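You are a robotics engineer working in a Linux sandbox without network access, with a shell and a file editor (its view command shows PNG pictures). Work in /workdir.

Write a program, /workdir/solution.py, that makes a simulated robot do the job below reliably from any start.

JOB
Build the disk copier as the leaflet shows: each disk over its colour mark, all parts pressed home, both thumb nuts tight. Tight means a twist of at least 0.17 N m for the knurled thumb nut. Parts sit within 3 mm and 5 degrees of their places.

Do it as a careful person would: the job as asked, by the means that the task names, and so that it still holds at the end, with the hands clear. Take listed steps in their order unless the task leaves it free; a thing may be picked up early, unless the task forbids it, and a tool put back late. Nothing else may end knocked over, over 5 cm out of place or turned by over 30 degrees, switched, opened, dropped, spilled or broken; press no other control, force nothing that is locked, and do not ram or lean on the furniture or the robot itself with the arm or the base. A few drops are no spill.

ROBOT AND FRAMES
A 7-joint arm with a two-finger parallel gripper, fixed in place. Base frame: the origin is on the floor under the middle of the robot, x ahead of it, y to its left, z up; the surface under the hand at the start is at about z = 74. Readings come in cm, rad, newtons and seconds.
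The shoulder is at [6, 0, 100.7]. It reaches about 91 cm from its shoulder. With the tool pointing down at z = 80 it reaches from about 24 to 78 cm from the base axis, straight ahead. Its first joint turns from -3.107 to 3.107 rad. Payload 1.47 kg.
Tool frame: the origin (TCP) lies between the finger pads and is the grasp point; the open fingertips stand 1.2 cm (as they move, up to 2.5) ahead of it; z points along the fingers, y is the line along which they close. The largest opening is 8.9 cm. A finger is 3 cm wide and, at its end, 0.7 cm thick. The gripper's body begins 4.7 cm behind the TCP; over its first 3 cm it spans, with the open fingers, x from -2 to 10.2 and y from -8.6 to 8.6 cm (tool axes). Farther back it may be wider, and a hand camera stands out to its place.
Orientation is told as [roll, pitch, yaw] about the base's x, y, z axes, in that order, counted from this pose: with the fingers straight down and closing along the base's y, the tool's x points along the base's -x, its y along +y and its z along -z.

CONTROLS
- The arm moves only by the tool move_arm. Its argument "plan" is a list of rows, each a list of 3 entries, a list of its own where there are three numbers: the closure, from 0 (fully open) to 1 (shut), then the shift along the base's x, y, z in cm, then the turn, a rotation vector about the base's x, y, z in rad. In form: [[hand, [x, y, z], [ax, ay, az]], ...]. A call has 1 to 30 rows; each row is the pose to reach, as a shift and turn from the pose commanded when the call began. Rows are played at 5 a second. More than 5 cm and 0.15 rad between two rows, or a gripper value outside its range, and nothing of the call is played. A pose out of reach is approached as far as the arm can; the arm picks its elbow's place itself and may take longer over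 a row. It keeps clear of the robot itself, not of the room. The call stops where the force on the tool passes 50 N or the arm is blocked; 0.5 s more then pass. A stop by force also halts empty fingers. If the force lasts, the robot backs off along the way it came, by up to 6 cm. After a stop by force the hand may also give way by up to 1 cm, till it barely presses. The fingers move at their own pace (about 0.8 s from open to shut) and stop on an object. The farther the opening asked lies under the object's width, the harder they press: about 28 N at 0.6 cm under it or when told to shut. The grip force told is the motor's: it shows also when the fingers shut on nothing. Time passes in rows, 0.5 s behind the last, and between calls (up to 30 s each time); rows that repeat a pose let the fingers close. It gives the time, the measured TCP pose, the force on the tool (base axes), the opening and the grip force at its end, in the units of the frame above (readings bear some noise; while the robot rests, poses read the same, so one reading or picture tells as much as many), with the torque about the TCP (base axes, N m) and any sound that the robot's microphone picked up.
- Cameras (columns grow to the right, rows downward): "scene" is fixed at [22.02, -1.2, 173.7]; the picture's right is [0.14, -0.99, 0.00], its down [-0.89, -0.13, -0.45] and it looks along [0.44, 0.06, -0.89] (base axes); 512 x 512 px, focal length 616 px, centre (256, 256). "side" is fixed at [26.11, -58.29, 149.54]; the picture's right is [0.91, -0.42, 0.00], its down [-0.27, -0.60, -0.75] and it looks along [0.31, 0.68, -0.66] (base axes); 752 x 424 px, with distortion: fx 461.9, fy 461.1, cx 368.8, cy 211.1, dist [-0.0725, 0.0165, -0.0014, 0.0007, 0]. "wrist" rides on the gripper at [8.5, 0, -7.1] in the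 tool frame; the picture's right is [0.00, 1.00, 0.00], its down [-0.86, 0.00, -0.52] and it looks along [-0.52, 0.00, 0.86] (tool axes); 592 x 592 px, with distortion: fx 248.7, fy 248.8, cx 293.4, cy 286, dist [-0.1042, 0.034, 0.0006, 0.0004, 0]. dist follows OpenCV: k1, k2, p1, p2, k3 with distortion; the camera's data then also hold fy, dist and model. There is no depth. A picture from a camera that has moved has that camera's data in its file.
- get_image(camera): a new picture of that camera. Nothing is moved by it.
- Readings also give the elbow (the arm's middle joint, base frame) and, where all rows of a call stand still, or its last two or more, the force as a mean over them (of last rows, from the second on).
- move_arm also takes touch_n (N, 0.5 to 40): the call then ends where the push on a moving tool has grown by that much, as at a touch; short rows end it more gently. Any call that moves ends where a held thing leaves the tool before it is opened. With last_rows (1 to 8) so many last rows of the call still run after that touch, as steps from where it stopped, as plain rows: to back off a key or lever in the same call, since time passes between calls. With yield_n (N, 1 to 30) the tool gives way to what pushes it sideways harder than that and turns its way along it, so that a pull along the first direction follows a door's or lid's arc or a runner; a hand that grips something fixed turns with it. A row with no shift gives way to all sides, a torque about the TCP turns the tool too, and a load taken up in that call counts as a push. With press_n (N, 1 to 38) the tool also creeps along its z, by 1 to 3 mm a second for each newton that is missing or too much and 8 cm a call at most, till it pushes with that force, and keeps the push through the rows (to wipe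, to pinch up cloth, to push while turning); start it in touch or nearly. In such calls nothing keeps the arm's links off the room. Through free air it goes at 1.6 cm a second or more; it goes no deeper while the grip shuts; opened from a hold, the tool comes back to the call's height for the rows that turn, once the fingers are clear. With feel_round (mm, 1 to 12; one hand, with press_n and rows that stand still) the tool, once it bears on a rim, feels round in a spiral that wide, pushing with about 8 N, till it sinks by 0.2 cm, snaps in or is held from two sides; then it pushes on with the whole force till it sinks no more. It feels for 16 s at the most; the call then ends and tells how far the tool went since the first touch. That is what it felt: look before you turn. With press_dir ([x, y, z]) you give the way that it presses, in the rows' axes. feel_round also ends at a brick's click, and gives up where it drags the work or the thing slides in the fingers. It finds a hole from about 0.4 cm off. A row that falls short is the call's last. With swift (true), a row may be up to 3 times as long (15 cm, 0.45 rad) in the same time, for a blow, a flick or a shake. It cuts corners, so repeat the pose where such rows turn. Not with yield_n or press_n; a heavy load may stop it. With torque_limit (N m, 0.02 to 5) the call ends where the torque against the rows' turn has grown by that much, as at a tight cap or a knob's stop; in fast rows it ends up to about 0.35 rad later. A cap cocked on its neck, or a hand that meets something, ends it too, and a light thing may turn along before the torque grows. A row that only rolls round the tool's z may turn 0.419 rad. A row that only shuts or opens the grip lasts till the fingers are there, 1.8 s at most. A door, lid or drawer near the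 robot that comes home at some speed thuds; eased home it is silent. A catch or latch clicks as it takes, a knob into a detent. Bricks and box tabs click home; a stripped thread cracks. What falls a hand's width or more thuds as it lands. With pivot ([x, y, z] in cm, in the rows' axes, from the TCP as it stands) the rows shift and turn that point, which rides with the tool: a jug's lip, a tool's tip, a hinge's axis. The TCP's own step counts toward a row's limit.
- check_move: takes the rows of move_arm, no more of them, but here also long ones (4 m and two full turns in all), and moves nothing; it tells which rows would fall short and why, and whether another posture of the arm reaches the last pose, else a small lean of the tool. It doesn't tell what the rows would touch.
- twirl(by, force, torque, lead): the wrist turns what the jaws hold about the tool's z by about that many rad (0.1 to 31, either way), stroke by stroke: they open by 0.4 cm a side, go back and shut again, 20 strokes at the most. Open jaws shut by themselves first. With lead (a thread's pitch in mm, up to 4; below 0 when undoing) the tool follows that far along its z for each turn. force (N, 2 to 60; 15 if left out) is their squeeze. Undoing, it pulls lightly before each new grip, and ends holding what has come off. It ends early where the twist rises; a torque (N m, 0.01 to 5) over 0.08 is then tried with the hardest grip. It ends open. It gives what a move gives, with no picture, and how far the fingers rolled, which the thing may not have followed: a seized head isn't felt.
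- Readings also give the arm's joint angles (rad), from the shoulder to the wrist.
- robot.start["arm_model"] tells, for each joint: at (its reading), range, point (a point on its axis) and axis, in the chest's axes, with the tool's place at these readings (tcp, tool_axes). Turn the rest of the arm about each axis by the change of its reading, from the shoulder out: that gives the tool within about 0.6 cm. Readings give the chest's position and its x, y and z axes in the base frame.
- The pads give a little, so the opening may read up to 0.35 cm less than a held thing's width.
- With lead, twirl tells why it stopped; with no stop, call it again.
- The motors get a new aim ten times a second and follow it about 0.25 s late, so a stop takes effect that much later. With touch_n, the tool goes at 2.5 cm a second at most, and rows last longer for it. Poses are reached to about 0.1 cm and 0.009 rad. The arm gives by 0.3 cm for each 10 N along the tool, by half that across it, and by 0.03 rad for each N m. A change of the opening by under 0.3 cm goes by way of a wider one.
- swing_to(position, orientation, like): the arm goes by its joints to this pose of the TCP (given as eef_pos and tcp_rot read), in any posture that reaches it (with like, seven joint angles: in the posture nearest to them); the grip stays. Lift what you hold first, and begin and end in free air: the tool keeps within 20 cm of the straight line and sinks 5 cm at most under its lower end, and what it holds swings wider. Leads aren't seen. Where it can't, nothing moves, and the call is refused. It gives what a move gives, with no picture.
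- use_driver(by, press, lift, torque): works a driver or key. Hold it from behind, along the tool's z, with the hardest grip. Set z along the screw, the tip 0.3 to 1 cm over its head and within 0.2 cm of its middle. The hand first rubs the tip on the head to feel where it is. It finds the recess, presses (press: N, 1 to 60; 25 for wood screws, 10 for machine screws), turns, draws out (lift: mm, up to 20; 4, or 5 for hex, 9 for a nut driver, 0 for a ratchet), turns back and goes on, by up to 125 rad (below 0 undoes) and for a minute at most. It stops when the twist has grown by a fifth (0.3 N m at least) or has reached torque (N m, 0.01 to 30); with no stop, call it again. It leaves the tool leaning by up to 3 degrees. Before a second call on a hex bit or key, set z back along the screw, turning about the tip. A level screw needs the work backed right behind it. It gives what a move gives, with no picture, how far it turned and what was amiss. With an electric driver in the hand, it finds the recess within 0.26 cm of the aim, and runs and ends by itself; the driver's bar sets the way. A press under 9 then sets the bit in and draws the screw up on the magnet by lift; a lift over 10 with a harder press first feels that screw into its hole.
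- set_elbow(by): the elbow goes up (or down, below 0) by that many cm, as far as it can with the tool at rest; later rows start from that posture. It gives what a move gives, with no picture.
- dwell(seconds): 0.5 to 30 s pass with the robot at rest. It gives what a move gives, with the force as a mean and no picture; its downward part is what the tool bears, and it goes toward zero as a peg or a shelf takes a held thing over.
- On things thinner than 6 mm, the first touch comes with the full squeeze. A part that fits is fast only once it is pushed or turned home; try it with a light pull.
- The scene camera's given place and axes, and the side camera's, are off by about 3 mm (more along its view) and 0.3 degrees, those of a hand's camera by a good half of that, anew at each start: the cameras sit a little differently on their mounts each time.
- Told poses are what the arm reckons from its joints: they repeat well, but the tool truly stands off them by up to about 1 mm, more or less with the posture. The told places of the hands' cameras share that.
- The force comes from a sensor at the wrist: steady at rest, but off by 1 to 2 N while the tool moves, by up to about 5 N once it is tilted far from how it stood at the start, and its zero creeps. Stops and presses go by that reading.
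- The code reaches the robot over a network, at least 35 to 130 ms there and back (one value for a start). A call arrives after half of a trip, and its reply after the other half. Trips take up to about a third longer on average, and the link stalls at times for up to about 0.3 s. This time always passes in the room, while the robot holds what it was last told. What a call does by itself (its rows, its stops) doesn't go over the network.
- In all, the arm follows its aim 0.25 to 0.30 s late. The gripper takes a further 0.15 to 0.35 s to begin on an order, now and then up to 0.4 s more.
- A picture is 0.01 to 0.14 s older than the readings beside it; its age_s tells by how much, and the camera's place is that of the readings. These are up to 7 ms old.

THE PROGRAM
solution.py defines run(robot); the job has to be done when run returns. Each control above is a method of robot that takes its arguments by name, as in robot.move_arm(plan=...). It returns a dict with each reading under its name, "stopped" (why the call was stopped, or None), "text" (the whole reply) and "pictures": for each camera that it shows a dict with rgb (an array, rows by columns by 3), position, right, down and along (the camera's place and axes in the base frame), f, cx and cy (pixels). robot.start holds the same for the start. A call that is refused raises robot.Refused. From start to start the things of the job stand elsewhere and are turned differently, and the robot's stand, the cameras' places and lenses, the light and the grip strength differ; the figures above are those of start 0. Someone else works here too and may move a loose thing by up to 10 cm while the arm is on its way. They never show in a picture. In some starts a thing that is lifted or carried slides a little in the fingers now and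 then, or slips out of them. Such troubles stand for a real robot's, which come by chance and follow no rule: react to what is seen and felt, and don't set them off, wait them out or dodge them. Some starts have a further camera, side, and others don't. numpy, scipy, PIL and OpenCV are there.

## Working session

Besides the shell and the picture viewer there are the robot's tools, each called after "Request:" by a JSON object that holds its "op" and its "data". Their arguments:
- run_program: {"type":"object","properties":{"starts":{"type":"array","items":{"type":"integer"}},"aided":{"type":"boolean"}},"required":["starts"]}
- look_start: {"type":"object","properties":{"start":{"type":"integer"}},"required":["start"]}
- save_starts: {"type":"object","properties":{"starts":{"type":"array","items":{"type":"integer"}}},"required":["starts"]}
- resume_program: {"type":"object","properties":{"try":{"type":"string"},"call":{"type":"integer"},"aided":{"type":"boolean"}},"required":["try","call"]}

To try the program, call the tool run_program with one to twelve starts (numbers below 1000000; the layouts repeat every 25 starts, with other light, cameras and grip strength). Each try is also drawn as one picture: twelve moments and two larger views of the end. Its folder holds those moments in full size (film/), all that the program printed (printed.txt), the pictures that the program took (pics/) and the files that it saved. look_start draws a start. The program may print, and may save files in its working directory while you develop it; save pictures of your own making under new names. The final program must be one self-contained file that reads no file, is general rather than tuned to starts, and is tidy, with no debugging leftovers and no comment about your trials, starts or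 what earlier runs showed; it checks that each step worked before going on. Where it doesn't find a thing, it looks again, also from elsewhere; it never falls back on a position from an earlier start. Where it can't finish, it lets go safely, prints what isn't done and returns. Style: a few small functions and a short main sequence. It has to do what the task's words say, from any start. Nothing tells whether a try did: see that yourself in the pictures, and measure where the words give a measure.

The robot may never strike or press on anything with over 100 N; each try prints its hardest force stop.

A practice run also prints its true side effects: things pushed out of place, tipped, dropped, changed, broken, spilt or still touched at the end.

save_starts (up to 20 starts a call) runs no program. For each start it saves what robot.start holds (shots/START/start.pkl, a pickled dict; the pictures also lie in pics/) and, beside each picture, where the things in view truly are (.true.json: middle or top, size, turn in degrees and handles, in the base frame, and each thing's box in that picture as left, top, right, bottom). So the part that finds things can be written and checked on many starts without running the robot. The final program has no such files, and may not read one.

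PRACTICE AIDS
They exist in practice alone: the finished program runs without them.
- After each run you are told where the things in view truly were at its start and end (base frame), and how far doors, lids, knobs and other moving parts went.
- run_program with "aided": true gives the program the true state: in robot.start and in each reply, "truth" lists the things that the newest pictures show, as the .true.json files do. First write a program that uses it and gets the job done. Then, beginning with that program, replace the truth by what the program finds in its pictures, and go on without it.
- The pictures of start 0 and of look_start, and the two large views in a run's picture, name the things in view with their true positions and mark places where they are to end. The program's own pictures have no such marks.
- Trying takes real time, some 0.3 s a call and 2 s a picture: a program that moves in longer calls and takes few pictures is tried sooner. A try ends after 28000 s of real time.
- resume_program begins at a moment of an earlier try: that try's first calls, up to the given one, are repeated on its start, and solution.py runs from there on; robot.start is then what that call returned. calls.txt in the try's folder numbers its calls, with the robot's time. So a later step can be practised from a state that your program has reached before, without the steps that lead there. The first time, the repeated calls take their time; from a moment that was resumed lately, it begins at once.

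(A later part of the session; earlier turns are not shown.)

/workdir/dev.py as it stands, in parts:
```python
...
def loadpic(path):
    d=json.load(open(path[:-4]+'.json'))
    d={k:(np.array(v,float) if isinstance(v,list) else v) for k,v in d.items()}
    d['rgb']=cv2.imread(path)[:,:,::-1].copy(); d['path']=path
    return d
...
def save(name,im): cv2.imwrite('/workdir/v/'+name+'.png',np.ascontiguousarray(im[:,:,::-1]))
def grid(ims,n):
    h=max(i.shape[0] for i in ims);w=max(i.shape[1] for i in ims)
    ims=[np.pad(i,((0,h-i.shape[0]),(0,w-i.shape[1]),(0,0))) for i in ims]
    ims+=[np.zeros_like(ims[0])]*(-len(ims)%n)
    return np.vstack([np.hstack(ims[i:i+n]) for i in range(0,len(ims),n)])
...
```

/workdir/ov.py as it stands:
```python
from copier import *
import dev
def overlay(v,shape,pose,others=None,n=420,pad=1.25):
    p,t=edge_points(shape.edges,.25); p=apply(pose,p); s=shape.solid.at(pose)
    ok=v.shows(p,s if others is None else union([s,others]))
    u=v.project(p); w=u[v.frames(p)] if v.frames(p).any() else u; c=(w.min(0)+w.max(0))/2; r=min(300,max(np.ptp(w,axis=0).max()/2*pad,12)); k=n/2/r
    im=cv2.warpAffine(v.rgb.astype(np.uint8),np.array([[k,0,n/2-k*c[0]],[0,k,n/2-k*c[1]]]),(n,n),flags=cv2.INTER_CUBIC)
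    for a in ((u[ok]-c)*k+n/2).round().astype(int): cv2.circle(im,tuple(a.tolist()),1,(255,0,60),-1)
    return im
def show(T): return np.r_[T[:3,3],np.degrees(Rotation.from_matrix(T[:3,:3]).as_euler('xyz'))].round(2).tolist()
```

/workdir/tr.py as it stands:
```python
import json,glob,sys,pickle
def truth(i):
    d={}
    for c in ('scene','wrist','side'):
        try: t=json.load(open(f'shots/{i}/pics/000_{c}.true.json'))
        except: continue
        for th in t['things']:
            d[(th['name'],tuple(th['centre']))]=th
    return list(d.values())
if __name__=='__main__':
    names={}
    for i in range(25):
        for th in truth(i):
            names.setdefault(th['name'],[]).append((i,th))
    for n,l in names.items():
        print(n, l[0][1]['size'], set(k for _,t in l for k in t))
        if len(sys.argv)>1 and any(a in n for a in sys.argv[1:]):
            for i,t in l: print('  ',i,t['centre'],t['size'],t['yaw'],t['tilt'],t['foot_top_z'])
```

```bash
cd /workdir; cat src/50_plan.py src/60_job.py
```

```text
# ---------------------------------------------------------------- planning

REACH_IN, LET_GO = 0.8, 0.5      # how much wider than a part the fingers open to take it and to leave it


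class Bench:
    """What is known of the things on the table; holders tells what each slotted part stands in."""

    def __init__(self, table):
        self.table, self.poses, self.holders, self.fixtures = table, {}, {}, []

    def solids(self, *without):
        things = [SHAPES[name].solid.at(pose) for name, pose in self.poses.items() if name not in without]
        return union([box(150, 150, (self.table - 5, self.table)), *self.fixtures, *things])

    def seat(self, name):
        return self.poses["base"] @ flat(*SEATS[name][:4])

    def put(self, name, pose, holder=None):
        self.poses[name], self.holders[name] = pose, holder

    def correct(self, name, pose):
        """Moves a thing together with all that stands in it."""
        change = pose @ inverse(self.poses[name])
        for other in self.poses:
            if name in (other, self.holders.get(other)):
                self.poses[other] = change @ self.poses[other]


def pinches(solid, axis, weight):
    """Ways to pinch a solid along an axis: its width, the tool's poses, and how poor a hold each one is."""
    low, high = solid.corners().min(0), solid.corners().max(0)
    half, closing = (high - low) / 2, np.eye(3)[axis]
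    pad = np.array([(u, 0, -v) for u in np.arange(-1.35, 1.5, 0.3) for v in np.arange(0.1, 4.0, 0.2)])
    tips = []
    for angle in np.arange(48) * PI / 24:
        along = turn(angle * closing)[:3, :3] @ (X if axis == 2 else Z)
        side = np.cross(closing, along)
        deep, wide = abs(along) @ half, abs(side) @ half
        depths = [d for d in (0.6, 0.8, 1.0, 1.25, 1.5, 1.8, 2.2, 2.6, 3.1, 3.7, 4.4, 5.2) if d < 2 * deep + 0.3]
        offsets = [s * k for s in (0.25, 0.5, 0.8, 1.1, 1.5, 2, 2.6, 3.4) if s < wide + 0.9 for k in (-1, 1)]
        pose = frame((low + high) / 2 - deep * along, [side, closing, along])
        tips += [pose @ shift(offset, 0, depth) for offset in [0] + offsets for depth in depths]
    tips = np.array(tips)
    touching = (distances(pad @ tips[:, :3, :3].swapaxes(1, 2) + tips[:, None, :3, 3], solid) == 0).any(-1)
    tips, touching = tips[touching.sum(1) > 3], touching[touching.sum(1) > 3]
    shares = touching / touching.sum(1, keepdims=True)
    middles = shares @ pad
    spread = np.sqrt(shares @ (pad ** 2).sum(1) - (middles ** 2).sum(1))
    lever = np.linalg.norm((np.einsum("nij,nj->ni", tips[:, :3, :3], middles) + tips[:, :3, 3] - weight)[:, :2], axis=1)
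    depth = (touching * -pad[:, 2]).max(1) + (touching * (pad[:, 2] + 9)).max(1) - 8.8
    edge_on = half[axis] < 0.5
    hold = (0.8 + 0.7 * lever) / spread + 2 / depth + 0.4 * middles[:, 0] ** 2 + 1.5 * edge_on
    tools = tips @ shift(0, 0, -fingertip(2 * half[axis]))
    return 2 * half[axis], np.concatenate([tools @ flip for flip in HALF_TURNS]), np.tile(hold, 2)


def lean_cost(tools):
    lean = np.arccos(np.clip(-tools[..., 2, 2], -1, 1))
    level = np.arcsin(np.clip(abs(tools[..., 2, 1]), 0, 1))
    return np.where((lean < 1.2) & (level < 0.9), lean + 2 * lean ** 2 + 3 * level, np.inf)


def tightness(linkage, tools, hand, rise, obstacles):
    """How cramped the arm is at each of the tool's poses and above them; inf where it cannot be there."""
    joints, margin = linkage.solve(tools)
    margin = np.minimum(margin, linkage.solve(shift(0, 0, rise) @ tools)[1])
    costs, able = np.full(len(tools), np.inf), margin > 0.04
    room = np.minimum(gap(tools[able, None] @ hand.poses, hand.halves, obstacles),
                      gap(linkage.link_poses(joints[able]), linkage.links.halves, obstacles) - 0.5)
    eyes, tips = (tools[able] @ LENS)[:, :3, 3], (tools[able] @ shift(3 * Z))[:, :3, 3]
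    hidden = ray_hits(eyes + 2 * Z, tips - eyes, obstacles, -0.4) < 0.8
    cramp = 5 * np.maximum(0.3 - margin[able], 0) + 8 * np.maximum(0.55 - room, 0) ** 2 + hidden
    costs[able] = np.where(room > 0.08, cramp, np.inf)
    return costs


def grasps_of(name):
    shape = SHAPES[name]
    grasps = [pinches(solid, axis, middle_of(shape)) for solid, axis in shape.grips]
    if name in NUTS:
        return [(width, np.concatenate([k @ tools for k in shape.alike]), np.tile(hold, len(shape.alike)))
                for width, tools, hold in grasps]
    return grasps


def turning_grasps():
    """The grasps in which a nut lies on the tool's axis."""
    tools = np.array([flat(0, 0, 0.2 + fingertip(2.4), k * PI / 12) @ DOWN for k in range(24)])
    return [(2.4, tools, np.zeros(24))]


Plan = namedtuple("Plan", "cost tool width goal")      # tool: its pose in the part's frame; goal: a number


def plan_carry(linkage, bench, name, grasps, goals, drawbacks, rise):
    """The best grasp with which a part can be taken from where it is to one of the goals."""
    shape, now, obstacles = SHAPES[name], bench.poses[name], bench.solids(name)
    best = Plan(np.inf, None, 0, None)
    for width, tools, hold in grasps:
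        taking, leaving = hand_solid(width, width + REACH_IN), hand_solid(width, width + LET_GO)
        snug = hand_solid(width + 0.1)
        hold = hold + lean_cost(now @ tools)
        tools, hold = tools[hold < best.cost], hold[hold < best.cost]
        pairs = hold[:, None] + lean_cost(goals @ tools[:, None]) + drawbacks
        order, pick = np.argsort(pairs, axis=None), np.full(len(tools), np.nan)
        for first in range(0, len(order), 150):
            batch = order[first:first + 150]
            if pairs.flat[batch[0]] >= best.cost:
                break
            grasp, goal = np.divmod(batch, len(goals))
            new = np.unique(grasp[np.isnan(pick[grasp])])
            if len(new):
                fits = gap(tools[new, None] @ snug.poses, snug.halves, shape.solid) > 0
                pick[new] = np.where(fits, tightness(linkage, now @ tools[new], taking, 4, obstacles), np.inf)
            costs = pairs.flat[batch] + pick[grasp]
            hopeful = costs < best.cost
            if hopeful.any():
                costs[hopeful] += tightness(linkage, goals[goal[hopeful]] @ tools[grasp[hopeful]], leaving, rise, obstacles)
                k = costs.argmin()
                if costs[k] < best.cost:
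                    best = Plan(costs[k], tools[grasp[k]], width, goal[k])
    return best


def free_spots(bench, name, shoulder):
    """A few points with much room round them, on the tray and on the table between it and the rack."""
    rack, tray = bench.poses["rack"], bench.poses["tray"]
    between = flat(*(rack + tray)[:3, 3] / 2, heading((tray - rack)[:3, 3]))
    spots = np.r_[apply(between, list(itertools.product(range(-16, 17, 2), range(-16, 5, 2), [0]))),
                  apply(tray, list(itertools.product((-3, 0, 3), range(-9, 1, 3), [SLAB])))]
    things = bench.solids(name)
    higher = things.corners()[:, 2].reshape(-1, 8).max(1) > spots[:, 2:] + 0.2
    room = np.where(higher, distances(spots + 0.5 * Z, things), np.inf).min(1)
    merit = np.minimum(room, 10) - 0.1 * abs(np.linalg.norm((spots - shoulder)[:, :2], axis=1) - 52)
    chosen = []
    for spot in spots[np.argsort(-merit)][np.sort(-merit) < -2.5]:
        if all(np.linalg.norm(spot - other) > 9 for other in chosen):
            chosen.append(spot)
    return chosen[:3]


def resting(shape, spot, attitude):
    """The pose of a shape that lies on a spot in some attitude."""
    pose = attitude @ shift(-middle_of(shape))
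    return shift(spot - span(shape.solid.at(pose))[0] * Z) @ pose


def raised(linkage, pose, level):
    """The pose lifted to a level, and drawn in as far as it takes to reach it there."""
    inward = unit((linkage.points[0] - pose[:3, 3]) * (1, 1, 0))
    poses = np.array([shift(k * inward + max(level - pose[2, 3], 0) * Z) @ pose for k in range(0, 30, 2)])
    return poses[np.argmax(linkage.solve(poses)[1] > 0.02)]


def plan_way(linkage, start, end, carried, obstacles):
    """Poses that lead the tool, with the solid that it carries, clear of the obstacles to the end."""
    best, lowest = None, min(start[2, 3], end[2, 3])
    for level in lowest + np.arange(0, 45, 4):
        a, b = raised(linkage, start, level), raised(linkage, end, level)
        ends, margins = linkage.solve(np.array([a, b]))
        if margins.min() < -0.9:
            continue
        for count in range(1, 150):
            joints = np.linspace(*ends, count + 1)
            swing = linkage.tools(joints)
            if (np.linalg.norm(np.diff(swing[:, :3, 3], axis=0), axis=1).max() < 4.5
                    and np.linalg.norm(rotation_between(swing[:-1], swing[1:]), axis=1).max() < 0.14):
                break
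        up, down = line(start, a), line(b, end)
        sides = np.concatenate([up, down])
        room = min(gap(swing[:, None] @ carried.poses, carried.halves, obstacles, 3).min(),
                   gap(linkage.link_poses(joints), linkage.links.halves, obstacles, 3).min(),
                   3 + 20 * gap(sides[:, None] @ carried.poses, carried.halves, obstacles).min())
        if best is None or room > best[0]:
            best = room, np.concatenate([up, swing[1:-1], [b], down])
        if room > 2.9:
            break
    if best is None or best[0] < 0.5:
        raise Trouble("there is no clear way for the arm")
    return best[1]


# ---------------------------------------------------------------- the job

def viewpoint(target, distance, yaw, lean=0.0):
    """The tool's pose from which the hand's camera has a point in the middle of its picture."""
    return shift(target) @ turn(yaw * Z) @ DOWN @ turn(lean * Y) @ shift(-apply(LENS, distance * Z))


def solve_mount(views, fits, base):
    """The camera's offset and the one pose of the base that agree best with its poses in the views."""
    points = np.array(list(itertools.product((-11, -4, 4, 11), (-4.5, 4.5), (0, 3))) + [(-12, 0, 13), (12, 0, 13)])
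    seen = [view.project(apply(pose, points)) for view, pose in zip(views, fits)]

    def poses(x):
        return shift(x[:3]) @ turn(x[3:6]), base @ flat(x[6], x[7], 0, x[8])

    def errors(x):
        mount, pose = poses(x)
        misses = [view.correct(mount).project(apply(pose, points)) - pixels for view, pixels in zip(views, seen)]
        return np.r_[np.ravel(misses), x[:3] / (0.2, 0.2, 0.5), x[3:6] / 0.004]

    return poses(optimize.least_squares(errors, np.zeros(9), loss="soft_l1", f_scale=0.5).x)


def must(stopped):
    if stopped:
        raise Trouble(f"the arm was stopped: {stopped}")


class Job:
    def __init__(self, robot):
        self.arm = Arm(robot)
        self.linkage = self.arm.linkage
        self.bench = None
        self.held, self.grasp = None, None      # the part in the hand, and its pose in the tool frame

    def carried(self):
        hand = hand_solid(self.arm.opening)
        return union([hand, SHAPES[self.held].solid.at(self.grasp)]) if self.held else hand

    def travel(self, pose):
        must(self.arm.follow(plan_way(self.linkage, self.arm.aim, pose, self.carried(), self.bench.solids(self.held))))
        self.arm.settle()

    def overhead(self, pose):
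        """The tool's pose raised till all that it carries is higher than the posts."""
        lowest = span(self.carried().at(pose))[0]
        return raised(self.linkage, pose, pose[2, 3] + self.bench.table + STUD_TOP + 1.5 - lowest)

    def reachable(self, poses, margin=0.1):
        poses = np.array(poses)
        hand = hand_solid(self.arm.opening)
        room = gap(poses[:, None] @ hand.poses, hand.halves, self.bench.solids(self.held), 2)
        return poses[(self.linkage.solve(poses)[1] > margin) & (room > 1.9)]

    def refit(self, name, views, doubt, searches=(1.0, 0.3)):
        if self.held:
            self.bench.poses[self.held] = self.arm.pose @ self.grasp
        return fit(SHAPES[name], self.bench.poses[name], views, self.bench.solids(name), doubt, searches=searches)

    def confirm(self, name, views, doubt):
        """Corrects a thing's pose from the views; it is trouble if they do not show it there."""
        match = self.refit(name, views, doubt)
        if match.share < 0.35:
            raise Trouble(f"the {name} is not where it was")
        self.bench.correct(name, match.pose)

    def calibrate(self):
        """Finds how the hand's camera sits on its mount, from views of the base all round."""
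        base, views, fits = self.bench.poses["base"], [], []
        middle, outward = apply(base, 3 * Z), heading(base[:3, 3] - self.linkage.points[0])
        for yaw, distance, lean in ((0.6, 30, 0), (1.8, 27, -0.35), (3.1, 29, 0), (4.3, 36, 0), (5.5, 27, -0.35)):
            for pose in self.reachable([viewpoint(middle, distance, outward + yaw, lean)]):
                self.travel(pose)
                view = self.arm.look()
                match = self.refit("base", [view], loose(0.5, 0.03, 0.3, 0.01))
                if match.share > 0.4:
                    views.append(view)
                    fits.append(match.pose)
        if len(views) < 3:
            raise Trouble("the base does not show clearly")
        self.arm.mount, self.bench.poses["base"] = solve_mount(views, fits, base)

    def sight(self, name, views, slack):
        """Corrects a part's pose from the views, by way of the rack or tray if it stands in one."""
        holder = self.bench.holders.get(name)
        if holder:
            self.confirm(holder, views, loose(slack, 0.05 * slack, 0.001))
            self.confirm(name, views, loose(0.05, 0.002, 0.01, 0.005))
        else:
            self.confirm(name, views, loose(slack, 0.15 * slack))

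    def pick(self, name, plan):
        """Looks at a part from above and from close by, and lifts it with the planned grasp."""
        arm, poses = self.arm, self.bench.poses
        self.travel(self.overhead(poses[name] @ plan.tool))
        arm.open(plan.width + REACH_IN)
        far = arm.look()
        self.sight(name, [far], 0.3)
        grip = poses[name] @ plan.tool
        self.travel(shift(0, 0, span(SHAPES[name].solid.at(poses[name]))[1] + 1 - apply(grip, 2.6 * Z)[2]) @ grip)
        self.sight(name, [far, arm.look()], 0.15)
        must(arm.move(poses[name] @ plan.tool, 1.0, touch_n=6))
        arm.open(0)
        if abs(arm.opening - plan.width) > 0.4:
            raise Trouble(f"the fingers missed the {name}")
        error = inverse(poses[name] @ plan.tool) @ arm.pose
        tool = plan.tool @ shift(error[:3, 3] * (1, 0, 1)) @ turn(rotation_between(np.eye(4), error) * Y)
        self.held, self.grasp, self.width = name, inverse(tool), arm.opening
        self.bench.holders[name] = None
        must(arm.rise(2.5, 0.8))

    def check_grasp(self, view):
        """Finds where the part is in the fingers, in case it has slid."""
        shape, tool = SHAPES[self.held], self.arm.pose
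        side, closing, along = tool[:3, :3].T
        ways = np.array([[*0.3 * side, 0, 0, 0], [*0.3 * along, 0, 0, 0], [0, 0, 0, *0.06 * closing],
                         [*0.04 * closing, 0, 0, 0], [0, 0, 0, *0.005 * along]])
        match = fit(shape, tool @ self.grasp, [view], self.bench.solids(self.held), ways, apply(tool, 1.5 * Z))
        corners = shape.solid.corners()
        moved = np.linalg.norm(apply(match.pose, corners) - apply(tool @ self.grasp, corners), axis=1).max()
        if moved > 0.3 and match.share > 0.45:
            self.grasp = inverse(tool) @ match.pose
        return match

    def lower(self, holder, place, depth):
        """Carries the held part to a place in a holder's frame and lets it down a slot of that depth.

        Tells how far above the place it stays.
        """
        arm, poses = self.arm, self.bench.poses

        def tool(height):
            return shift(0, 0, height) @ poses[holder] @ place @ inverse(self.grasp)

        def height():
            return (arm.pose @ self.grasp - poses[holder] @ place)[2, 3]

        for stage, doubt in ((lambda: self.overhead(tool(depth)), 0.3), (lambda: tool(depth + 1.2), 0.1)):
            self.travel(stage())
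            view = arm.look()
            self.confirm(holder, [view], loose(doubt, 0.05 * doubt, 0.001))
            self.check_grasp(view)
        arm.move(tool(depth + 0.7), touch_n=4)
        arm.rise(-1.3, 0.2, touch_n=4)
        if height() > depth - 0.3:
            arm.feel(12, 0.3)
        if height() > 0.1:
            arm.rise(-height(), 0.4, touch_n=8)
        return height()

    def release(self, pose, holder=None):
        name, self.held = self.held, None
        self.arm.open(self.arm.opening + LET_GO)
        self.bench.put(name, pose, holder)
        must(self.arm.rise(span(SHAPES[name].solid.at(pose))[1] + 2 - apply(self.arm.aim, 2.6 * Z)[2], 1.5))

    def insert(self, name, place, early):
        """Brings the held part to its seat; early is how far above it the fingers must leave it."""
        arm, seat, snaps = self.arm, SEATS[name], self.arm.snaps
        depth = seat.mouth - seat.z - early
        for _ in range(3):
            left = self.lower("base", shift(0, 0, early) @ place, depth)
            if not early and name not in NUTS and left < max(depth - 0.3, 0.3):
                arm.rise(-1.2, 0.15, touch_n=20)
            left = (arm.pose @ self.grasp - self.bench.poses["base"] @ place)[2, 3] - early
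            if left < 0.25 or arm.snaps > snaps:
                self.release(self.bench.poses["base"] @ place, "base")
                return abs(left) < 0.15 and not early
            must(arm.rise(depth + 1))
        raise Trouble(f"the {name} does not go in")

    def press(self, name):
        """Presses a part home with the shut fingertips."""
        arm, pose = self.arm, self.bench.poses[name]
        corners = SHAPES[name].solid.corners()
        top = corners[corners[:, 2] > corners[:, 2].max() - 0.01].mean(0)
        arm.open(0)
        tools = np.array([pose @ shift(top + fingertip(0) * Z) @ quarter @ DOWN for quarter in QUARTER_TURNS])
        costs = tightness(self.linkage, tools, hand_solid(0), 3, self.bench.solids(name))
        tool = tools[np.argmin(costs + 0.1 * np.linalg.norm(rotation_between(arm.aim, tools), axis=1))]
        self.travel(shift(0, 0, 2.5) @ tool)
        arm.rise(-3, 0.3, touch_n=4)
        arm.rise(-2.5, 0.15, touch_n=20)
        left = arm.pose[2, 3] - tool[2, 3]
        must(arm.move(shift(0, 0, 2.5) @ tool))
        if abs(left) > 0.25:
            raise Trouble(f"the {name} stands {left:.1f} cm off its seat")

    def plan_fitting(self, name):
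        """The plan that takes a part straight to its seat, its place there, and how early it is left."""
        seat, shape = SEATS[name], SHAPES[name]
        choices = [(flat(*seat[:4]) @ alike, early) for alike in shape.alike for early in ((0, 1.3) if "disk" in name else (0,))]
        goals = np.array([self.bench.poses["base"] @ shift(0, 0, early) @ place for place, early in choices])
        grasps = turning_grasps() if name in NUTS else grasps_of(name)
        plan = plan_carry(self.linkage, self.bench, name, grasps, goals, [1.5 * early for _, early in choices],
                          seat.mouth - seat.z + 2)
        return plan, *choices[plan.goal or 0]

    def set_aside(self, name):
        """Stands a part on a free spot, upright if that can be done and else on its side."""
        shape, spots = SHAPES[name], free_spots(self.bench, name, self.linkage.points[0])
        sides = [turn(k * PI / 2 * axis) for k in (-1, 1) for axis in (X, Y)]
        for attitudes in ([np.eye(4)], sides):
            goals = np.array([resting(shape, spot, turn(k * PI / 4 * Z) @ attitude)
                              for spot in spots for k in range(8) for attitude in attitudes])
            plan = plan_carry(self.linkage, self.bench, name, grasps_of(name), goals, 0, 3)
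            if plan.cost < np.inf:
                self.pick(name, plan)
                return self.set_down(goals[plan.goal])
        raise Trouble(f"the fingers cannot get at the {name}")

    def set_down(self, pose):
        name, arm = self.held, self.arm
        self.travel(shift(0, 0, 1.5) @ pose @ inverse(self.grasp))
        self.check_grasp(arm.look())
        arm.move(shift(0, 0, -0.7) @ pose @ inverse(self.grasp), 0.25, touch_n=3)
        self.release(pose)
        self.sight(name, [arm.look()], 0.4)
```

```bash
cd /workdir; grep -n "heard" runs/011_start4/log.txt | cut -c1-300; cat dv.py; cat dev_exec.py; cat tw.py; cat lg.sh; ls runs/011_start4 runs/011_start4/pics; sed -n 125,145p runs/010_start4/calls.txt | cut -c1-250
```

```text
"""dev: logging robot proxy"""
import sys,time,numpy as np
STD=('time_s','eef_pos','tcp_rot','contact_force','ft_torque','opening','grasp_force','joint angles','elbow','chest position','chest axes','mean force')
class Log:
    def __init__(s,robot):
        s.r=robot; s.start=robot.start; s.Refused=robot.Refused; s.n=0; s.f=open('log.txt','w'); s.truth=robot.start.get('truth')
    def hook(s,t): pass
    def say(s,*a): print(*a,file=s.f,flush=True)
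    def __getattr__(s,name):
        def call(**kw):
            r=getattr(s.r,name)(**kw); s.n+=1
            if r.get('truth'): s.truth=r['truth']; s.hook(s.truth)
            if name=='get_image': s.say(f'  #{s.n} pic',kw['camera']); return r
            extra=[l for l in r['text'].split('\n') if l.strip() and l.split(':')[0] not in STD and not l.startswith('joints allow')]
            k={a:b for a,b in kw.items() if a not in('plan','position','orientation','like')}
            if 'plan' in kw: k['n']=len(kw['plan']); k['d']=np.round(kw['plan'][-1][1],2).tolist()
            s.say(f'  #{s.n}',name,k,'t',r.get('time_s'),r.get('eef_pos'),'F',r.get('contact_force'),'M',r.get('ft_torque'),'o',r.get('opening'),r.get('grasp_force'),*[e[:260].replace('the force on the tool changed by as much as was asked; the commanded pose now lies on','touch')[:(28 if 'changed by as much' in e and 'touch_n' in kw else 400)] for e in extra])
            return r
        return call
import sys; sys.path.insert(0,'/workdir')
from tw import *
from dv import Log
from ov import show
import pickle,traceback,time
from tr import truth
import os
def run(robot):
    R=Log(robot); say=R.say
    try: main(R,say)
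    except Exception: say(traceback.format_exc())
KEY={'power module':'black power module','heat sink':'gold heat sink','fan':'square case fan','boot stick':'purple boot stick','dust filter':'white dust filter','base':'disk copier base','top bar':'top bar'}
def key(n): return KEY.get(n) or ('copier memory module' if 'memory' in n else 'ribbed guide wall' if 'wall' in n else n+' caddy')
def main(R,say):
    i=int(os.getcwd().split('start')[-1])%25; cwd=os.getcwd(); os.chdir('/workdir'); T=truth(i); os.chdir(cwd)
    def true(n,pose):
        c=apply(pose,middle_of(SHAPES[n])); l=[t for t in R.truth or [] if t['name']==key(n)]
        if not l: return 'T none'
        t=min(l,key=lambda t:np.linalg.norm(t['centre']-c)); return 'T',(t['centre']-c).round(2).tolist(),'yaw',round(float(np.degrees(wrap(np.radians(t['yaw'])-heading(pose[:3,0])))),1),'tilt',t['tilt']
    class J(Job):
        def refit(s,n,v,d,**k):
            m=Job.refit(s,n,v,d,**k); say('refit',n,show(inverse(s.bench.poses[n])@m.pose),round(m.share,2),m.count,*true(n,m.pose)); return m
        def check_grasp(s,v):
            g=s.grasp; m=Job.check_grasp(s,v); say('inhand',show(inverse(g)@inverse(s.arm.pose)@m.pose),round(m.share,2),m.count,'TAKEN' if g is not s.grasp else '',*true(s.held,s.arm.pose@g))
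        def lower(s,h,p,d):
            r=Job.lower(s,h,p,d); say('lowered',show(inverse(s.bench.poses[h]@p)@s.arm.pose@s.grasp)); return r
        def release(s,p,h=None):
            if h: say('left at',show(inverse(p)@s.arm.pose@s.grasp))
            Job.release(s,p,h)
    seen={}
    def hook(tr):
        for t in tr:
            if t['name'] not in seen: seen[t['name']]=1; say('truth has',t['name'],t['centre'])
    R.hook=hook
    j=J(R); a=j.arm; b=j.bench=bench_from(T)
    if i==7: b.poses['left nut']=flat(42.52,1.25,74,0); b.poses['right nut']=flat(59.64,-22.64,75.8,0)
    a.settle()
    j.calibrate(); say('mount',show(a.mount),'base',show(b.poses['base']))
    for n in list(SEATS)[:17]:
        if n not in b.poses: continue
        for attempt in range(3):
            try:
                p,place,early=j.plan_fitting(n)
                say('=====',n,'cost',p.cost,'w',p.width,'early',early,time.strftime('%X'))
                if p.cost>25: j.set_aside(n); continue
                say('tool',show(p.tool)); j.pick(n,p)
                if 'nut' in n:
                    j.travel(shift(0,0,3)@b.poses['base']@place@inverse(j.grasp)); a.look()
                    pickle.dump((b.poses,a.mount,a.aim,j.grasp,place),open('state.pkl','wb')); return
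                ok=j.insert(n,place,early)
                j.refit(n,[a.look()],loose(.05,.01,.3,.01))
                if not ok or n in('back wall','fan','red disk'): j.press(n); j.refit(n,[a.look()],loose(.05,.01,.3,.01))
                break
            except Trouble as t:
                say('TROUBLE',t)
                if j.held and a.opening>j.width-.25 and 'left the tool' not in str(t): say('still held'); return
                j.held=None; a.open(a.opening+1); a.move(j.overhead(a.aim)); a.look(); say([(t['name'],t['centre'],t['tilt'],t['yaw']) for t in R.truth if t['name']==key(n) or 'base' in t['name']])
                b.poses.pop(n); break
"""bench from truth"""
from copier import *
D=np.radians
def bench_from(things):
    b=Bench(74.0); P=b.poses; by={}
    for t in things: by.setdefault(t['name'],[]).append(t)
    def up(t): return flat(*t['centre'][:2],t['foot_top_z'][0],D(t['yaw']))
    P['base']=up(by['disk copier base'][0]); P['top bar']=up(by['top bar'][0])
    w=[up(t) for t in by['ribbed guide wall']]; w.sort(key=lambda T:-(T[:3,1]@T[:3,3]))
    P['rack']=w[0]@shift(0,0.2,0)@inverse(SLOTS['back wall'][1])
    m=[up(t) for t in by['copier memory module']]; m.sort(key=lambda T:(T[:3,0]@T[:3,3]))
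    P['tray']=m[0]@inverse(SLOTS['inner memory'][1])
    for n,(h,s) in SLOTS.items(): b.put(n,P[h]@s,h)
    for c,s in zip('orange white green red blue yellow'.split(),DISK_SLOTS): b.put(c+' disk',P['rack']@s,'rack')
    for n,k in (('fan','square case fan'),('heat sink','gold heat sink'),('power module','black power module')):
        if k not in by: continue
        t=by[k][0]; P[n]=up(t)
        if t['tilt']>20:
            h=t['foot_top_z'][1]-t['foot_top_z'][0]
            P[n]=flat(*t['centre'],D(t['yaw']))@turn(PI/2*(X if abs(h-3)<.15 else Y))@shift(-middle_of(SHAPES[n]))
    bar=P['top bar']; yaw=heading(P['rack'][:3,0])
    b.fixtures=[box((x-.6,x+.6),3,(-1.2,0)).at(bar) for x in (-7.75,7.75)]
    b.fixtures.append(box(80,(0,1),(0,30)).at(flat(*bar[:2,3],74,yaw)@shift(0,8.5,0)@turn(-.51*X)))
    return b
#!/bin/sh
# condensed log: lg.sh run_start [from-pattern]
grep -v -e "pic wrist" -e "swing_to" -e "truth has" runs/$1*/log.txt | awk '!/move_arm \{.n.:/ || /stopped|heard/' | sed -e "s/move_arm //; s/'//g; s/press_dir: \[0, 0, -1\], //; s/; the commanded pose is now the measured one//; s/stopped in row/row/; s/the tool went since the first touch/went/; s/stops so far: [0-9]*, the hardest at [0-9]* N//; s/T   n o n e//; s/, /,/g; s/ t [0-9.]* / /" | cut -c1-330
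runs/011_start4:
calls.txt
film
film.png
log.txt
pics
printed.txt
solution.py

runs/011_start4/pics:
173_wrist.json
173_wrist.png
178_wrist.json
178_wrist.png
181_wrist.json
181_wrist.png
187_wrist.json
187_wrist.png
125 241.0 s move_arm
126 242.9 s move_arm
127 244.8 s move_arm
128 248.3 s move_arm
129 249.4 s swing_to
130 249.5 s get_image
131 251.9 s move_arm
132 252.0 s get_image
133 253.5 s move_arm
134 255.8 s move_arm
135 257.0 s move_arm
136 259.4 s move_arm
137 260.7 s move_arm
138 262.6 s move_arm
139 263.6 s swing_to
140 263.7 s get_image
141 266.1 s move_arm
142 266.2 s get_image
143 267.7 s move_arm
144 269.9 s move_arm
145 271.2 s move_arm
```

```bash
cd /workdir; cat dev.py ov.py
```

```text
"""dev helpers: pictures, projection, triangulation"""
import numpy as np, cv2, json, glob
from scipy.spatial.transform import Rotation as Rot
from scipy.optimize import least_squares
np.set_printoptions(precision=3,suppress=True,linewidth=160)
def loadpic(path):
    d=json.load(open(path[:-4]+'.json'))
    d={k:(np.array(v,float) if isinstance(v,list) else v) for k,v in d.items()}
    d['rgb']=cv2.imread(path)[:,:,::-1].copy(); d['path']=path
    return d
def axes(p):
    u,_,vt=np.linalg.svd(np.array([p['right'],p['down'],p['along']])); return u@vt
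def KD(p): return np.array([[p['f'],0,p['cx']],[0,p.get('fy',p['f']),p['cy']],[0,0,1]]),np.array(p.get('dist',np.zeros(5)),float)
def proj(p,X):
    c=(np.asarray(X,float)-p['position'])@axes(p).T
    x,y=c[...,0]/c[...,2],c[...,1]/c[...,2]; K,(k1,k2,p1,p2,k3)=KD(p); r=x*x+y*y
    g=1+r*(k1+r*(k2+r*k3))
    return np.stack([K[0,0]*(x*g+2*p1*x*y+p2*(r+2*x*x))+K[0,2],K[1,1]*(y*g+p1*(r+2*y*y)+2*p2*x*y)+K[1,2]],-1)
def ray(p,uv):
    K,D=KD(p)
    n=cv2.undistortPointsIter(np.asarray(uv,float).reshape(-1,1,2),K,D,None,None,(3,50,1e-9)).reshape(-1,2)
    d=np.c_[n,np.ones(len(n))]@axes(p); return d/np.linalg.norm(d,axis=1)[:,None]
def onz(p,uv,z):
    d=ray(p,uv); return p['position']+d*((z-p['position'][2])/d[:,2])[:,None]
def tri(ps,uvs):
    A=np.zeros((3,3));b=np.zeros(3)
    for p,uv in zip(ps,uvs):
        d=ray(p,uv)[0];M=np.eye(3)-np.outer(d,d);A+=M;b+=M@p['position']
    return np.linalg.solve(A,b)
def rect(p,o,ex,ey,xr,yr,s):
    """plane picture; x right, y up; s px per cm"""
    xs=np.arange(xr[0],xr[1],1/s); ys=np.arange(yr[1],yr[0],-1/s)
    X=np.asarray(o,float)+xs[None,:,None]*np.asarray(ex,float)+ys[:,None,None]*np.asarray(ey,float)
    uv=proj(p,X).astype(np.float32)
    return cv2.remap(p['rgb'],uv[...,0],uv[...,1],cv2.INTER_CUBIC)
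def ticks(im,xr,yr,s,step=1):
    im=np.ascontiguousarray(im)
    for x in np.arange(np.ceil(xr[0]/step)*step,xr[1],step):
        u=int(round((x-xr[0])*s)); cv2.putText(im,f'{x:g}',(u+2,12),0,0.4,(255,0,255),1)
        for y in np.arange(np.ceil(yr[0]/step)*step,yr[1],step):
            v=int(round((yr[1]-y)*s)); cv2.drawMarker(im,(u,v),(255,0,255),0,5,1)
    for y in np.arange(np.ceil(yr[0]/step)*step,yr[1],step):
        cv2.putText(im,f'{y:g}',(2,int(round((yr[1]-y)*s))-2),0,0.4,(255,0,255),1)
    return im
def save(name,im): cv2.imwrite('/workdir/v/'+name+'.png',np.ascontiguousarray(im[:,:,::-1]))
def grid(ims,n):
    h=max(i.shape[0] for i in ims);w=max(i.shape[1] for i in ims)
    ims=[np.pad(i,((0,h-i.shape[0]),(0,w-i.shape[1]),(0,0))) for i in ims]
    ims+=[np.zeros_like(ims[0])]*(-len(ims)%n)
    return np.vstack([np.hstack(ims[i:i+n]) for i in range(0,len(ims),n)])
def pics(run,cam='wrist'): return [loadpic(f) for f in sorted(glob.glob(f'/workdir/runs/{run}*/pics/*_{cam}.png'))]
def logpics(run):
    """call number in log.txt -> picture path"""
    d=glob.glob(f'/workdir/runs/{run}*')[0]
    ns=[int(l.split()[0][1:]) for l in open(d+'/log.txt') if ' pic ' in l and l.startswith('  #')]
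    fs=sorted((f for f in glob.glob(d+'/pics/*.png') if not f.split('/')[-1].startswith('000')),key=lambda f:int(f.split('/')[-1].split('_')[0]))
    return dict(zip(ns,fs))
def sheet(run,ns,n=3,crop=(120,470,120,470),k=1.7,name='a'):
    L=logpics(run); out=[]
    for i in ns:
        im=cv2.resize(loadpic(L[i])['rgb'][crop[0]:crop[1],crop[2]:crop[3]],None,fx=k,fy=k,interpolation=cv2.INTER_CUBIC)
        cv2.putText(im,str(i),(4,18),0,.6,(255,255,0),2); out.append(im)
    save(name,grid(out,n))
from copier import *
import dev
def overlay(v,shape,pose,others=None,n=420,pad=1.25):
    p,t=edge_points(shape.edges,.25); p=apply(pose,p); s=shape.solid.at(pose)
    ok=v.shows(p,s if others is None else union([s,others]))
    u=v.project(p); w=u[v.frames(p)] if v.frames(p).any() else u; c=(w.min(0)+w.max(0))/2; r=min(300,max(np.ptp(w,axis=0).max()/2*pad,12)); k=n/2/r
    im=cv2.warpAffine(v.rgb.astype(np.uint8),np.array([[k,0,n/2-k*c[0]],[0,k,n/2-k*c[1]]]),(n,n),flags=cv2.INTER_CUBIC)
    for a in ((u[ok]-c)*k+n/2).round().astype(int): cv2.circle(im,tuple(a.tolist()),1,(255,0,60),-1)
    return im
def show(T): return np.r_[T[:3,3],np.degrees(Rotation.from_matrix(T[:3,:3]).as_euler('xyz'))].round(2).tolist()
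```

```bash
cd /workdir; grep -n -A30 "===== fan" runs/010_start4/log.txt | cut -c1-330 | head -60; python - <<'E'
from dev import *
import glob
fs=sorted(glob.glob('runs/011_start4/pics/*.png'))
save('a',grid([loadpic(f)['rgb'] for f in fs[:3]],3))
for f in fs: p=loadpic(f); print(f,p['position'],p['right'],p['down'],p['along'])
E
```

```text
190:===== fan cost 1.2956315593470578 w 6.0 early 0 19:22:02
191-tool [0.25, 0.0, 4.44, 180.0, 0.0, 0.0]
192-  #118 move_arm {'n': 9, 'd': [-12.81, -14.66, -0.0]} t 231.2 [45.89, -26.3, 93.92] F [-0.5, -0.2, -0.2] M [0.04, -0.08, 0.0] o 1.01 0.0 stops so far: 1, the hardest at 50 N
193-  #119 swing_to {} t 232.2 [45.9, -26.3, 93.94] F [-0.6, -0.3, -0.4] M [0.05, -0.09, 0.0] o 1.01 0.0 stops so far: 1, the hardest at 50 N
194-  #120 move_arm {'n': 3, 'd': [0.0, 0.0, 0.0]} t 234.3 [45.9, -26.29, 93.94] F [-0.5, -0.2, -0.2] M [0.03, -0.07, -0.01] o 6.75 0.1 stops so far: 1, the hardest at 50 N
195-  #121 pic wrist
196-refit fan [0.01, 0.01, -0.0, -0.0, -0.0, 0.28] 0.61 271 T [-0.01, 0.0, 0.0] yaw -0.3 tilt 0
197-  #122 move_arm {'n': 6, 'd': [0.01, -0.0, -10.33]} t 236.5 [45.92, -26.28, 83.57] F [-0.4, -0.4, -0.4] M [0.07, -0.07, 0.0] o 6.75 0.1 stops so far: 1, the hardest at 50 N
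198-  #123 swing_to {} t 237.6 [45.92, -26.27, 83.6] F [-0.8, 0.2, -0.3] M [0.0, -0.12, -0.01] o 6.75 0.0 stops so far: 1, the hardest at 50 N
199-  #124 pic wrist
200-refit fan [0.01, 0.01, -0.01, -0.0, -0.0, 0.1] 0.63 542 T [-0.02, -0.0, 0.01] yaw -0.4 tilt 0
201-  #125 move_arm {'touch_n': 6, 'n': 8, 'd': [0.01, 0.01, -5.17]} t 241.0 [45.88, -26.24, 78.43] F [-0.3, -0.2, -0.3] M [0.03, -0.05, -0.01] o 6.75 0.1 stops so far: 1, the hardest at 50 N
202-  #126 move_arm {'n': 3, 'd': [0.0, 0.0, 0.0]} t 242.9 [45.89, -26.24, 78.45] F [-0.4, -0.2, -0.2] M [0.05, -0.08, -0.01] o 5.98 23.9 stops so far: 1, the hardest at 50 N
203-  #127 move_arm {'n': 6, 'd': [0.0, 0.0, 2.5]} t 244.8 [45.93, -26.22, 80.96] F [-0.2, -0.2, -0.7] M [0.03, -0.04, -0.01] o 5.98 24.0 stops so far: 1, the hardest at 50 N
204-  #128 move_arm {'n': 14, 'd': [12.11, 27.52, 14.93]} t 248.3 [58.04, 1.3, 95.85] F [-0.3, -0.2, -0.8] M [0.04, -0.04, 0.0] o 5.98 23.4 stops so far: 1, the hardest at 50 N
205-  #129 swing_to {} t 249.4 [58.04, 1.27, 95.9] F [-0.5, -0.3, -0.7] M [0.05, -0.08, -0.01] o 5.98 23.4 stops so far: 1, the hardest at 50 N
206-  #130 pic wrist
207-refit base [0.07, 0.03, 0.0, -0.0, -0.0, 0.06] 0.82 439 T [-0.05, 0.16, -0.05] yaw -0.1 tilt 0
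208-inhand [-0.1, 0.03, -0.06, 0.0, -0.48, -0.0] 0.64 246  T [-0.03, 0.11, 0.06] yaw -0.3 tilt 0
209-  #131 move_arm {'n': 7, 'd': [0.03, -0.06, -12.5]} t 251.9 [58.06, 1.22, 83.38] F [-0.2, -0.2, -0.8] M [0.03, -0.02, -0.01] o 5.98 24.0 stops so far: 1, the hardest at 50 N
210-  #132 pic wrist
211-refit base [-0.07, 0.0, 0.0, -0.0, 0.01, -0.02] 0.76 307 T [-0.05, 0.1, -0.05] yaw -0.1 tilt 0
212-inhand [-0.12, 0.03, -0.07, 0.0, -0.47, -0.02] 0.6 246  T [0.05, 0.06, -0.02] yaw -0.3 tilt 0
213-  #133 move_arm {'touch_n': 4, 'n': 3, 'd': [0.0, 0.06, -0.5]} t 253.5 [58.02, 1.26, 82.87] F [-0.4, -0.1, -0.7] M [0.03, -0.07, 0.0] o 5.98 23.8 stops so far: 1, the hardest at 50 N
214-  #134 move_arm {'touch_n': 4, 'n': 9, 'd': [0.0, 0.0, -1.3]} t 255.8 [58.07, 1.2, 81.82] F [-0.3, -0.5, -0.6] M [0.02, -0.03, -0.01] o 5.98 23.7 stops so far: 1, the hardest at 50 N stopped in row 8: touch the 
215-  #135 move_arm {'touch_n': 8, 'n': 5, 'd': [0.0, 0.0, -0.85]} t 257.0 [58.06, 1.2, 81.69] F [-0.5, -0.6, -0.4] M [0.06, -0.01, -0.02] o 5.98 24.0 stops so far: 1, the hardest at 50 N stopped in row 3: touch the 
216-lowered [0.07, -0.01, 0.72, -0.09, -0.02, 0.21]
217-  #136 move_arm {'touch_n': 20, 'n': 11, 'd': [0.0, 0.0, -1.2]} t 259.4 [58.06, 1.21, 81.69] F [-1.3, -0.5, 0.5] M [0.07, -0.06, -0.01] o 5.98 23.5 stops so far: 1, the hardest at 50 N stopped in row 9: touch the 
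218-  #137 move_arm {'n': 3, 'd': [0.0, 0.0, 2.2]} t 260.7 [58.06, 1.22, 83.91] F [-0.5, -0.3, -0.6] M [0.06, -0.08, -0.01] o 5.98 23.6 stops so far: 1, the hardest at 50 N
219-  #138 move_arm {'n': 6, 'd': [0.0, 0.0, 11.98]} t 262.6 [58.08, 1.22, 95.83] F [-0.2, 0.0, -0.9] M [0.0, -0.04, -0.01] o 5.98 23.8 stops so far: 1, the hardest at 50 N
220-  #139 swing_to {} t 263.6 [58.08, 1.22, 95.83] F [-0.3, 0.0, -0.6] M [0.01, -0.05, -0.01] o 5.98 23.7 stops so far: 1, the hardest at 50 N
runs/011_start4/pics/173_wrist.png [58.61 -7.29 88.66] [-0.998 -0.06  -0.001] [-0.052  0.852  0.521] [-0.03   0.52  -0.854]
runs/011_start4/pics/178_wrist.png [58.29 -7.41 88.33] [-0.999 -0.05  -0.016] [-0.051  0.839  0.542] [-0.013  0.542 -0.84 ]
runs/011_start4/pics/181_wrist.png [57.87 -6.91 95.71] [-0.998 -0.059  0.007] [-0.046  0.84   0.54 ] [-0.038  0.539 -0.842]
runs/011_start4/pics/187_wrist.png [57.89 -6.94 95.63] [-0.998 -0.057  0.004] [-0.045  0.84   0.541] [-0.034  0.54  -0.841]
```

View /workdir/v/a.png

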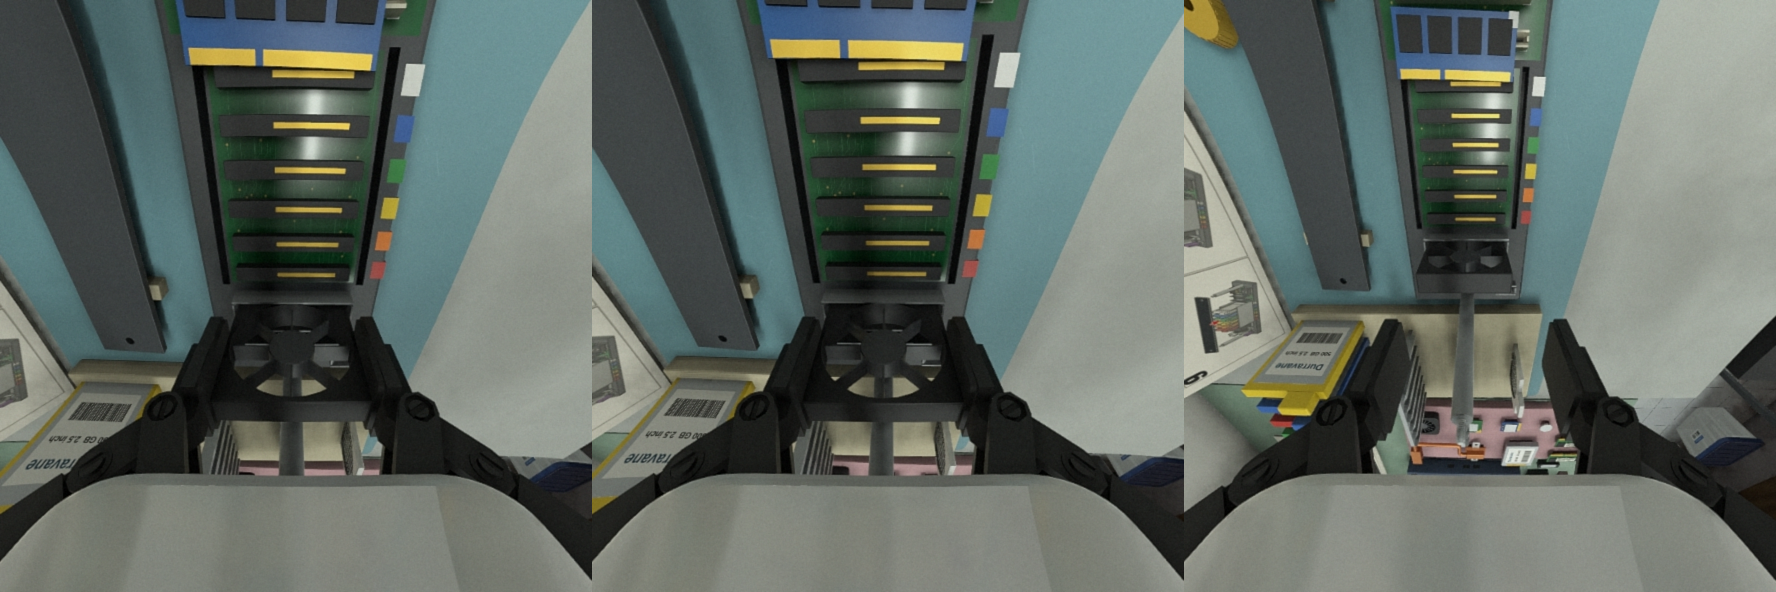

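```bash
cd /workdir; ls runs/011_start4/film; cat runs/011_start4/printed.txt | head -20; tail -20 runs/011_start4/calls.txt; python - <<'E'
import cv2,glob
for f in sorted(glob.glob('runs/011_start4/film/*')): 
    im=cv2.imread(f); print(f,None if im is None else im.shape)
E
```

```text
00_0s.png
01_18s.png
02_39s.png
03_63s.png
04_84s.png
05_103s.png
06_123s.png
07_148s.png
08_178s.png
09_225s.png
10_267s.png
11_305s.png
133 253.5 s move_arm
134 255.8 s move_arm
135 257.0 s move_arm
136 259.4 s move_arm
137 261.5 s move_arm
138 263.4 s move_arm
139 266.6 s move_arm
140 266.7 s get_image
141 268.8 s move_arm
142 270.8 s move_arm
143 288.1 s move_arm
144 288.2 s get_image
145 290.3 s move_arm
146 292.4 s move_arm
147 292.6 s get_image
148 294.6 s move_arm
149 299.1 s move_arm
150 302.6 s move_arm
151 304.5 s move_arm
152 304.6 s get_image
runs/011_start4/film/00_0s.png (400, 640, 3)
runs/011_start4/film/01_18s.png (400, 640, 3)
runs/011_start4/film/02_39s.png (400, 640, 3)
runs/011_start4/film/03_63s.png (400, 640, 3)
runs/011_start4/film/04_84s.png (400, 640, 3)
runs/011_start4/film/05_103s.png (400, 640, 3)
runs/011_start4/film/06_123s.png (400, 640, 3)
runs/011_start4/film/07_148s.png (400, 640, 3)
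runs/011_start4/film/08_178s.png (400, 640, 3)
runs/011_start4/film/09_225s.png (400, 640, 3)
runs/011_start4/film/10_267s.png (400, 640, 3)
runs/011_start4/film/11_305s.png (400, 640, 3)
```

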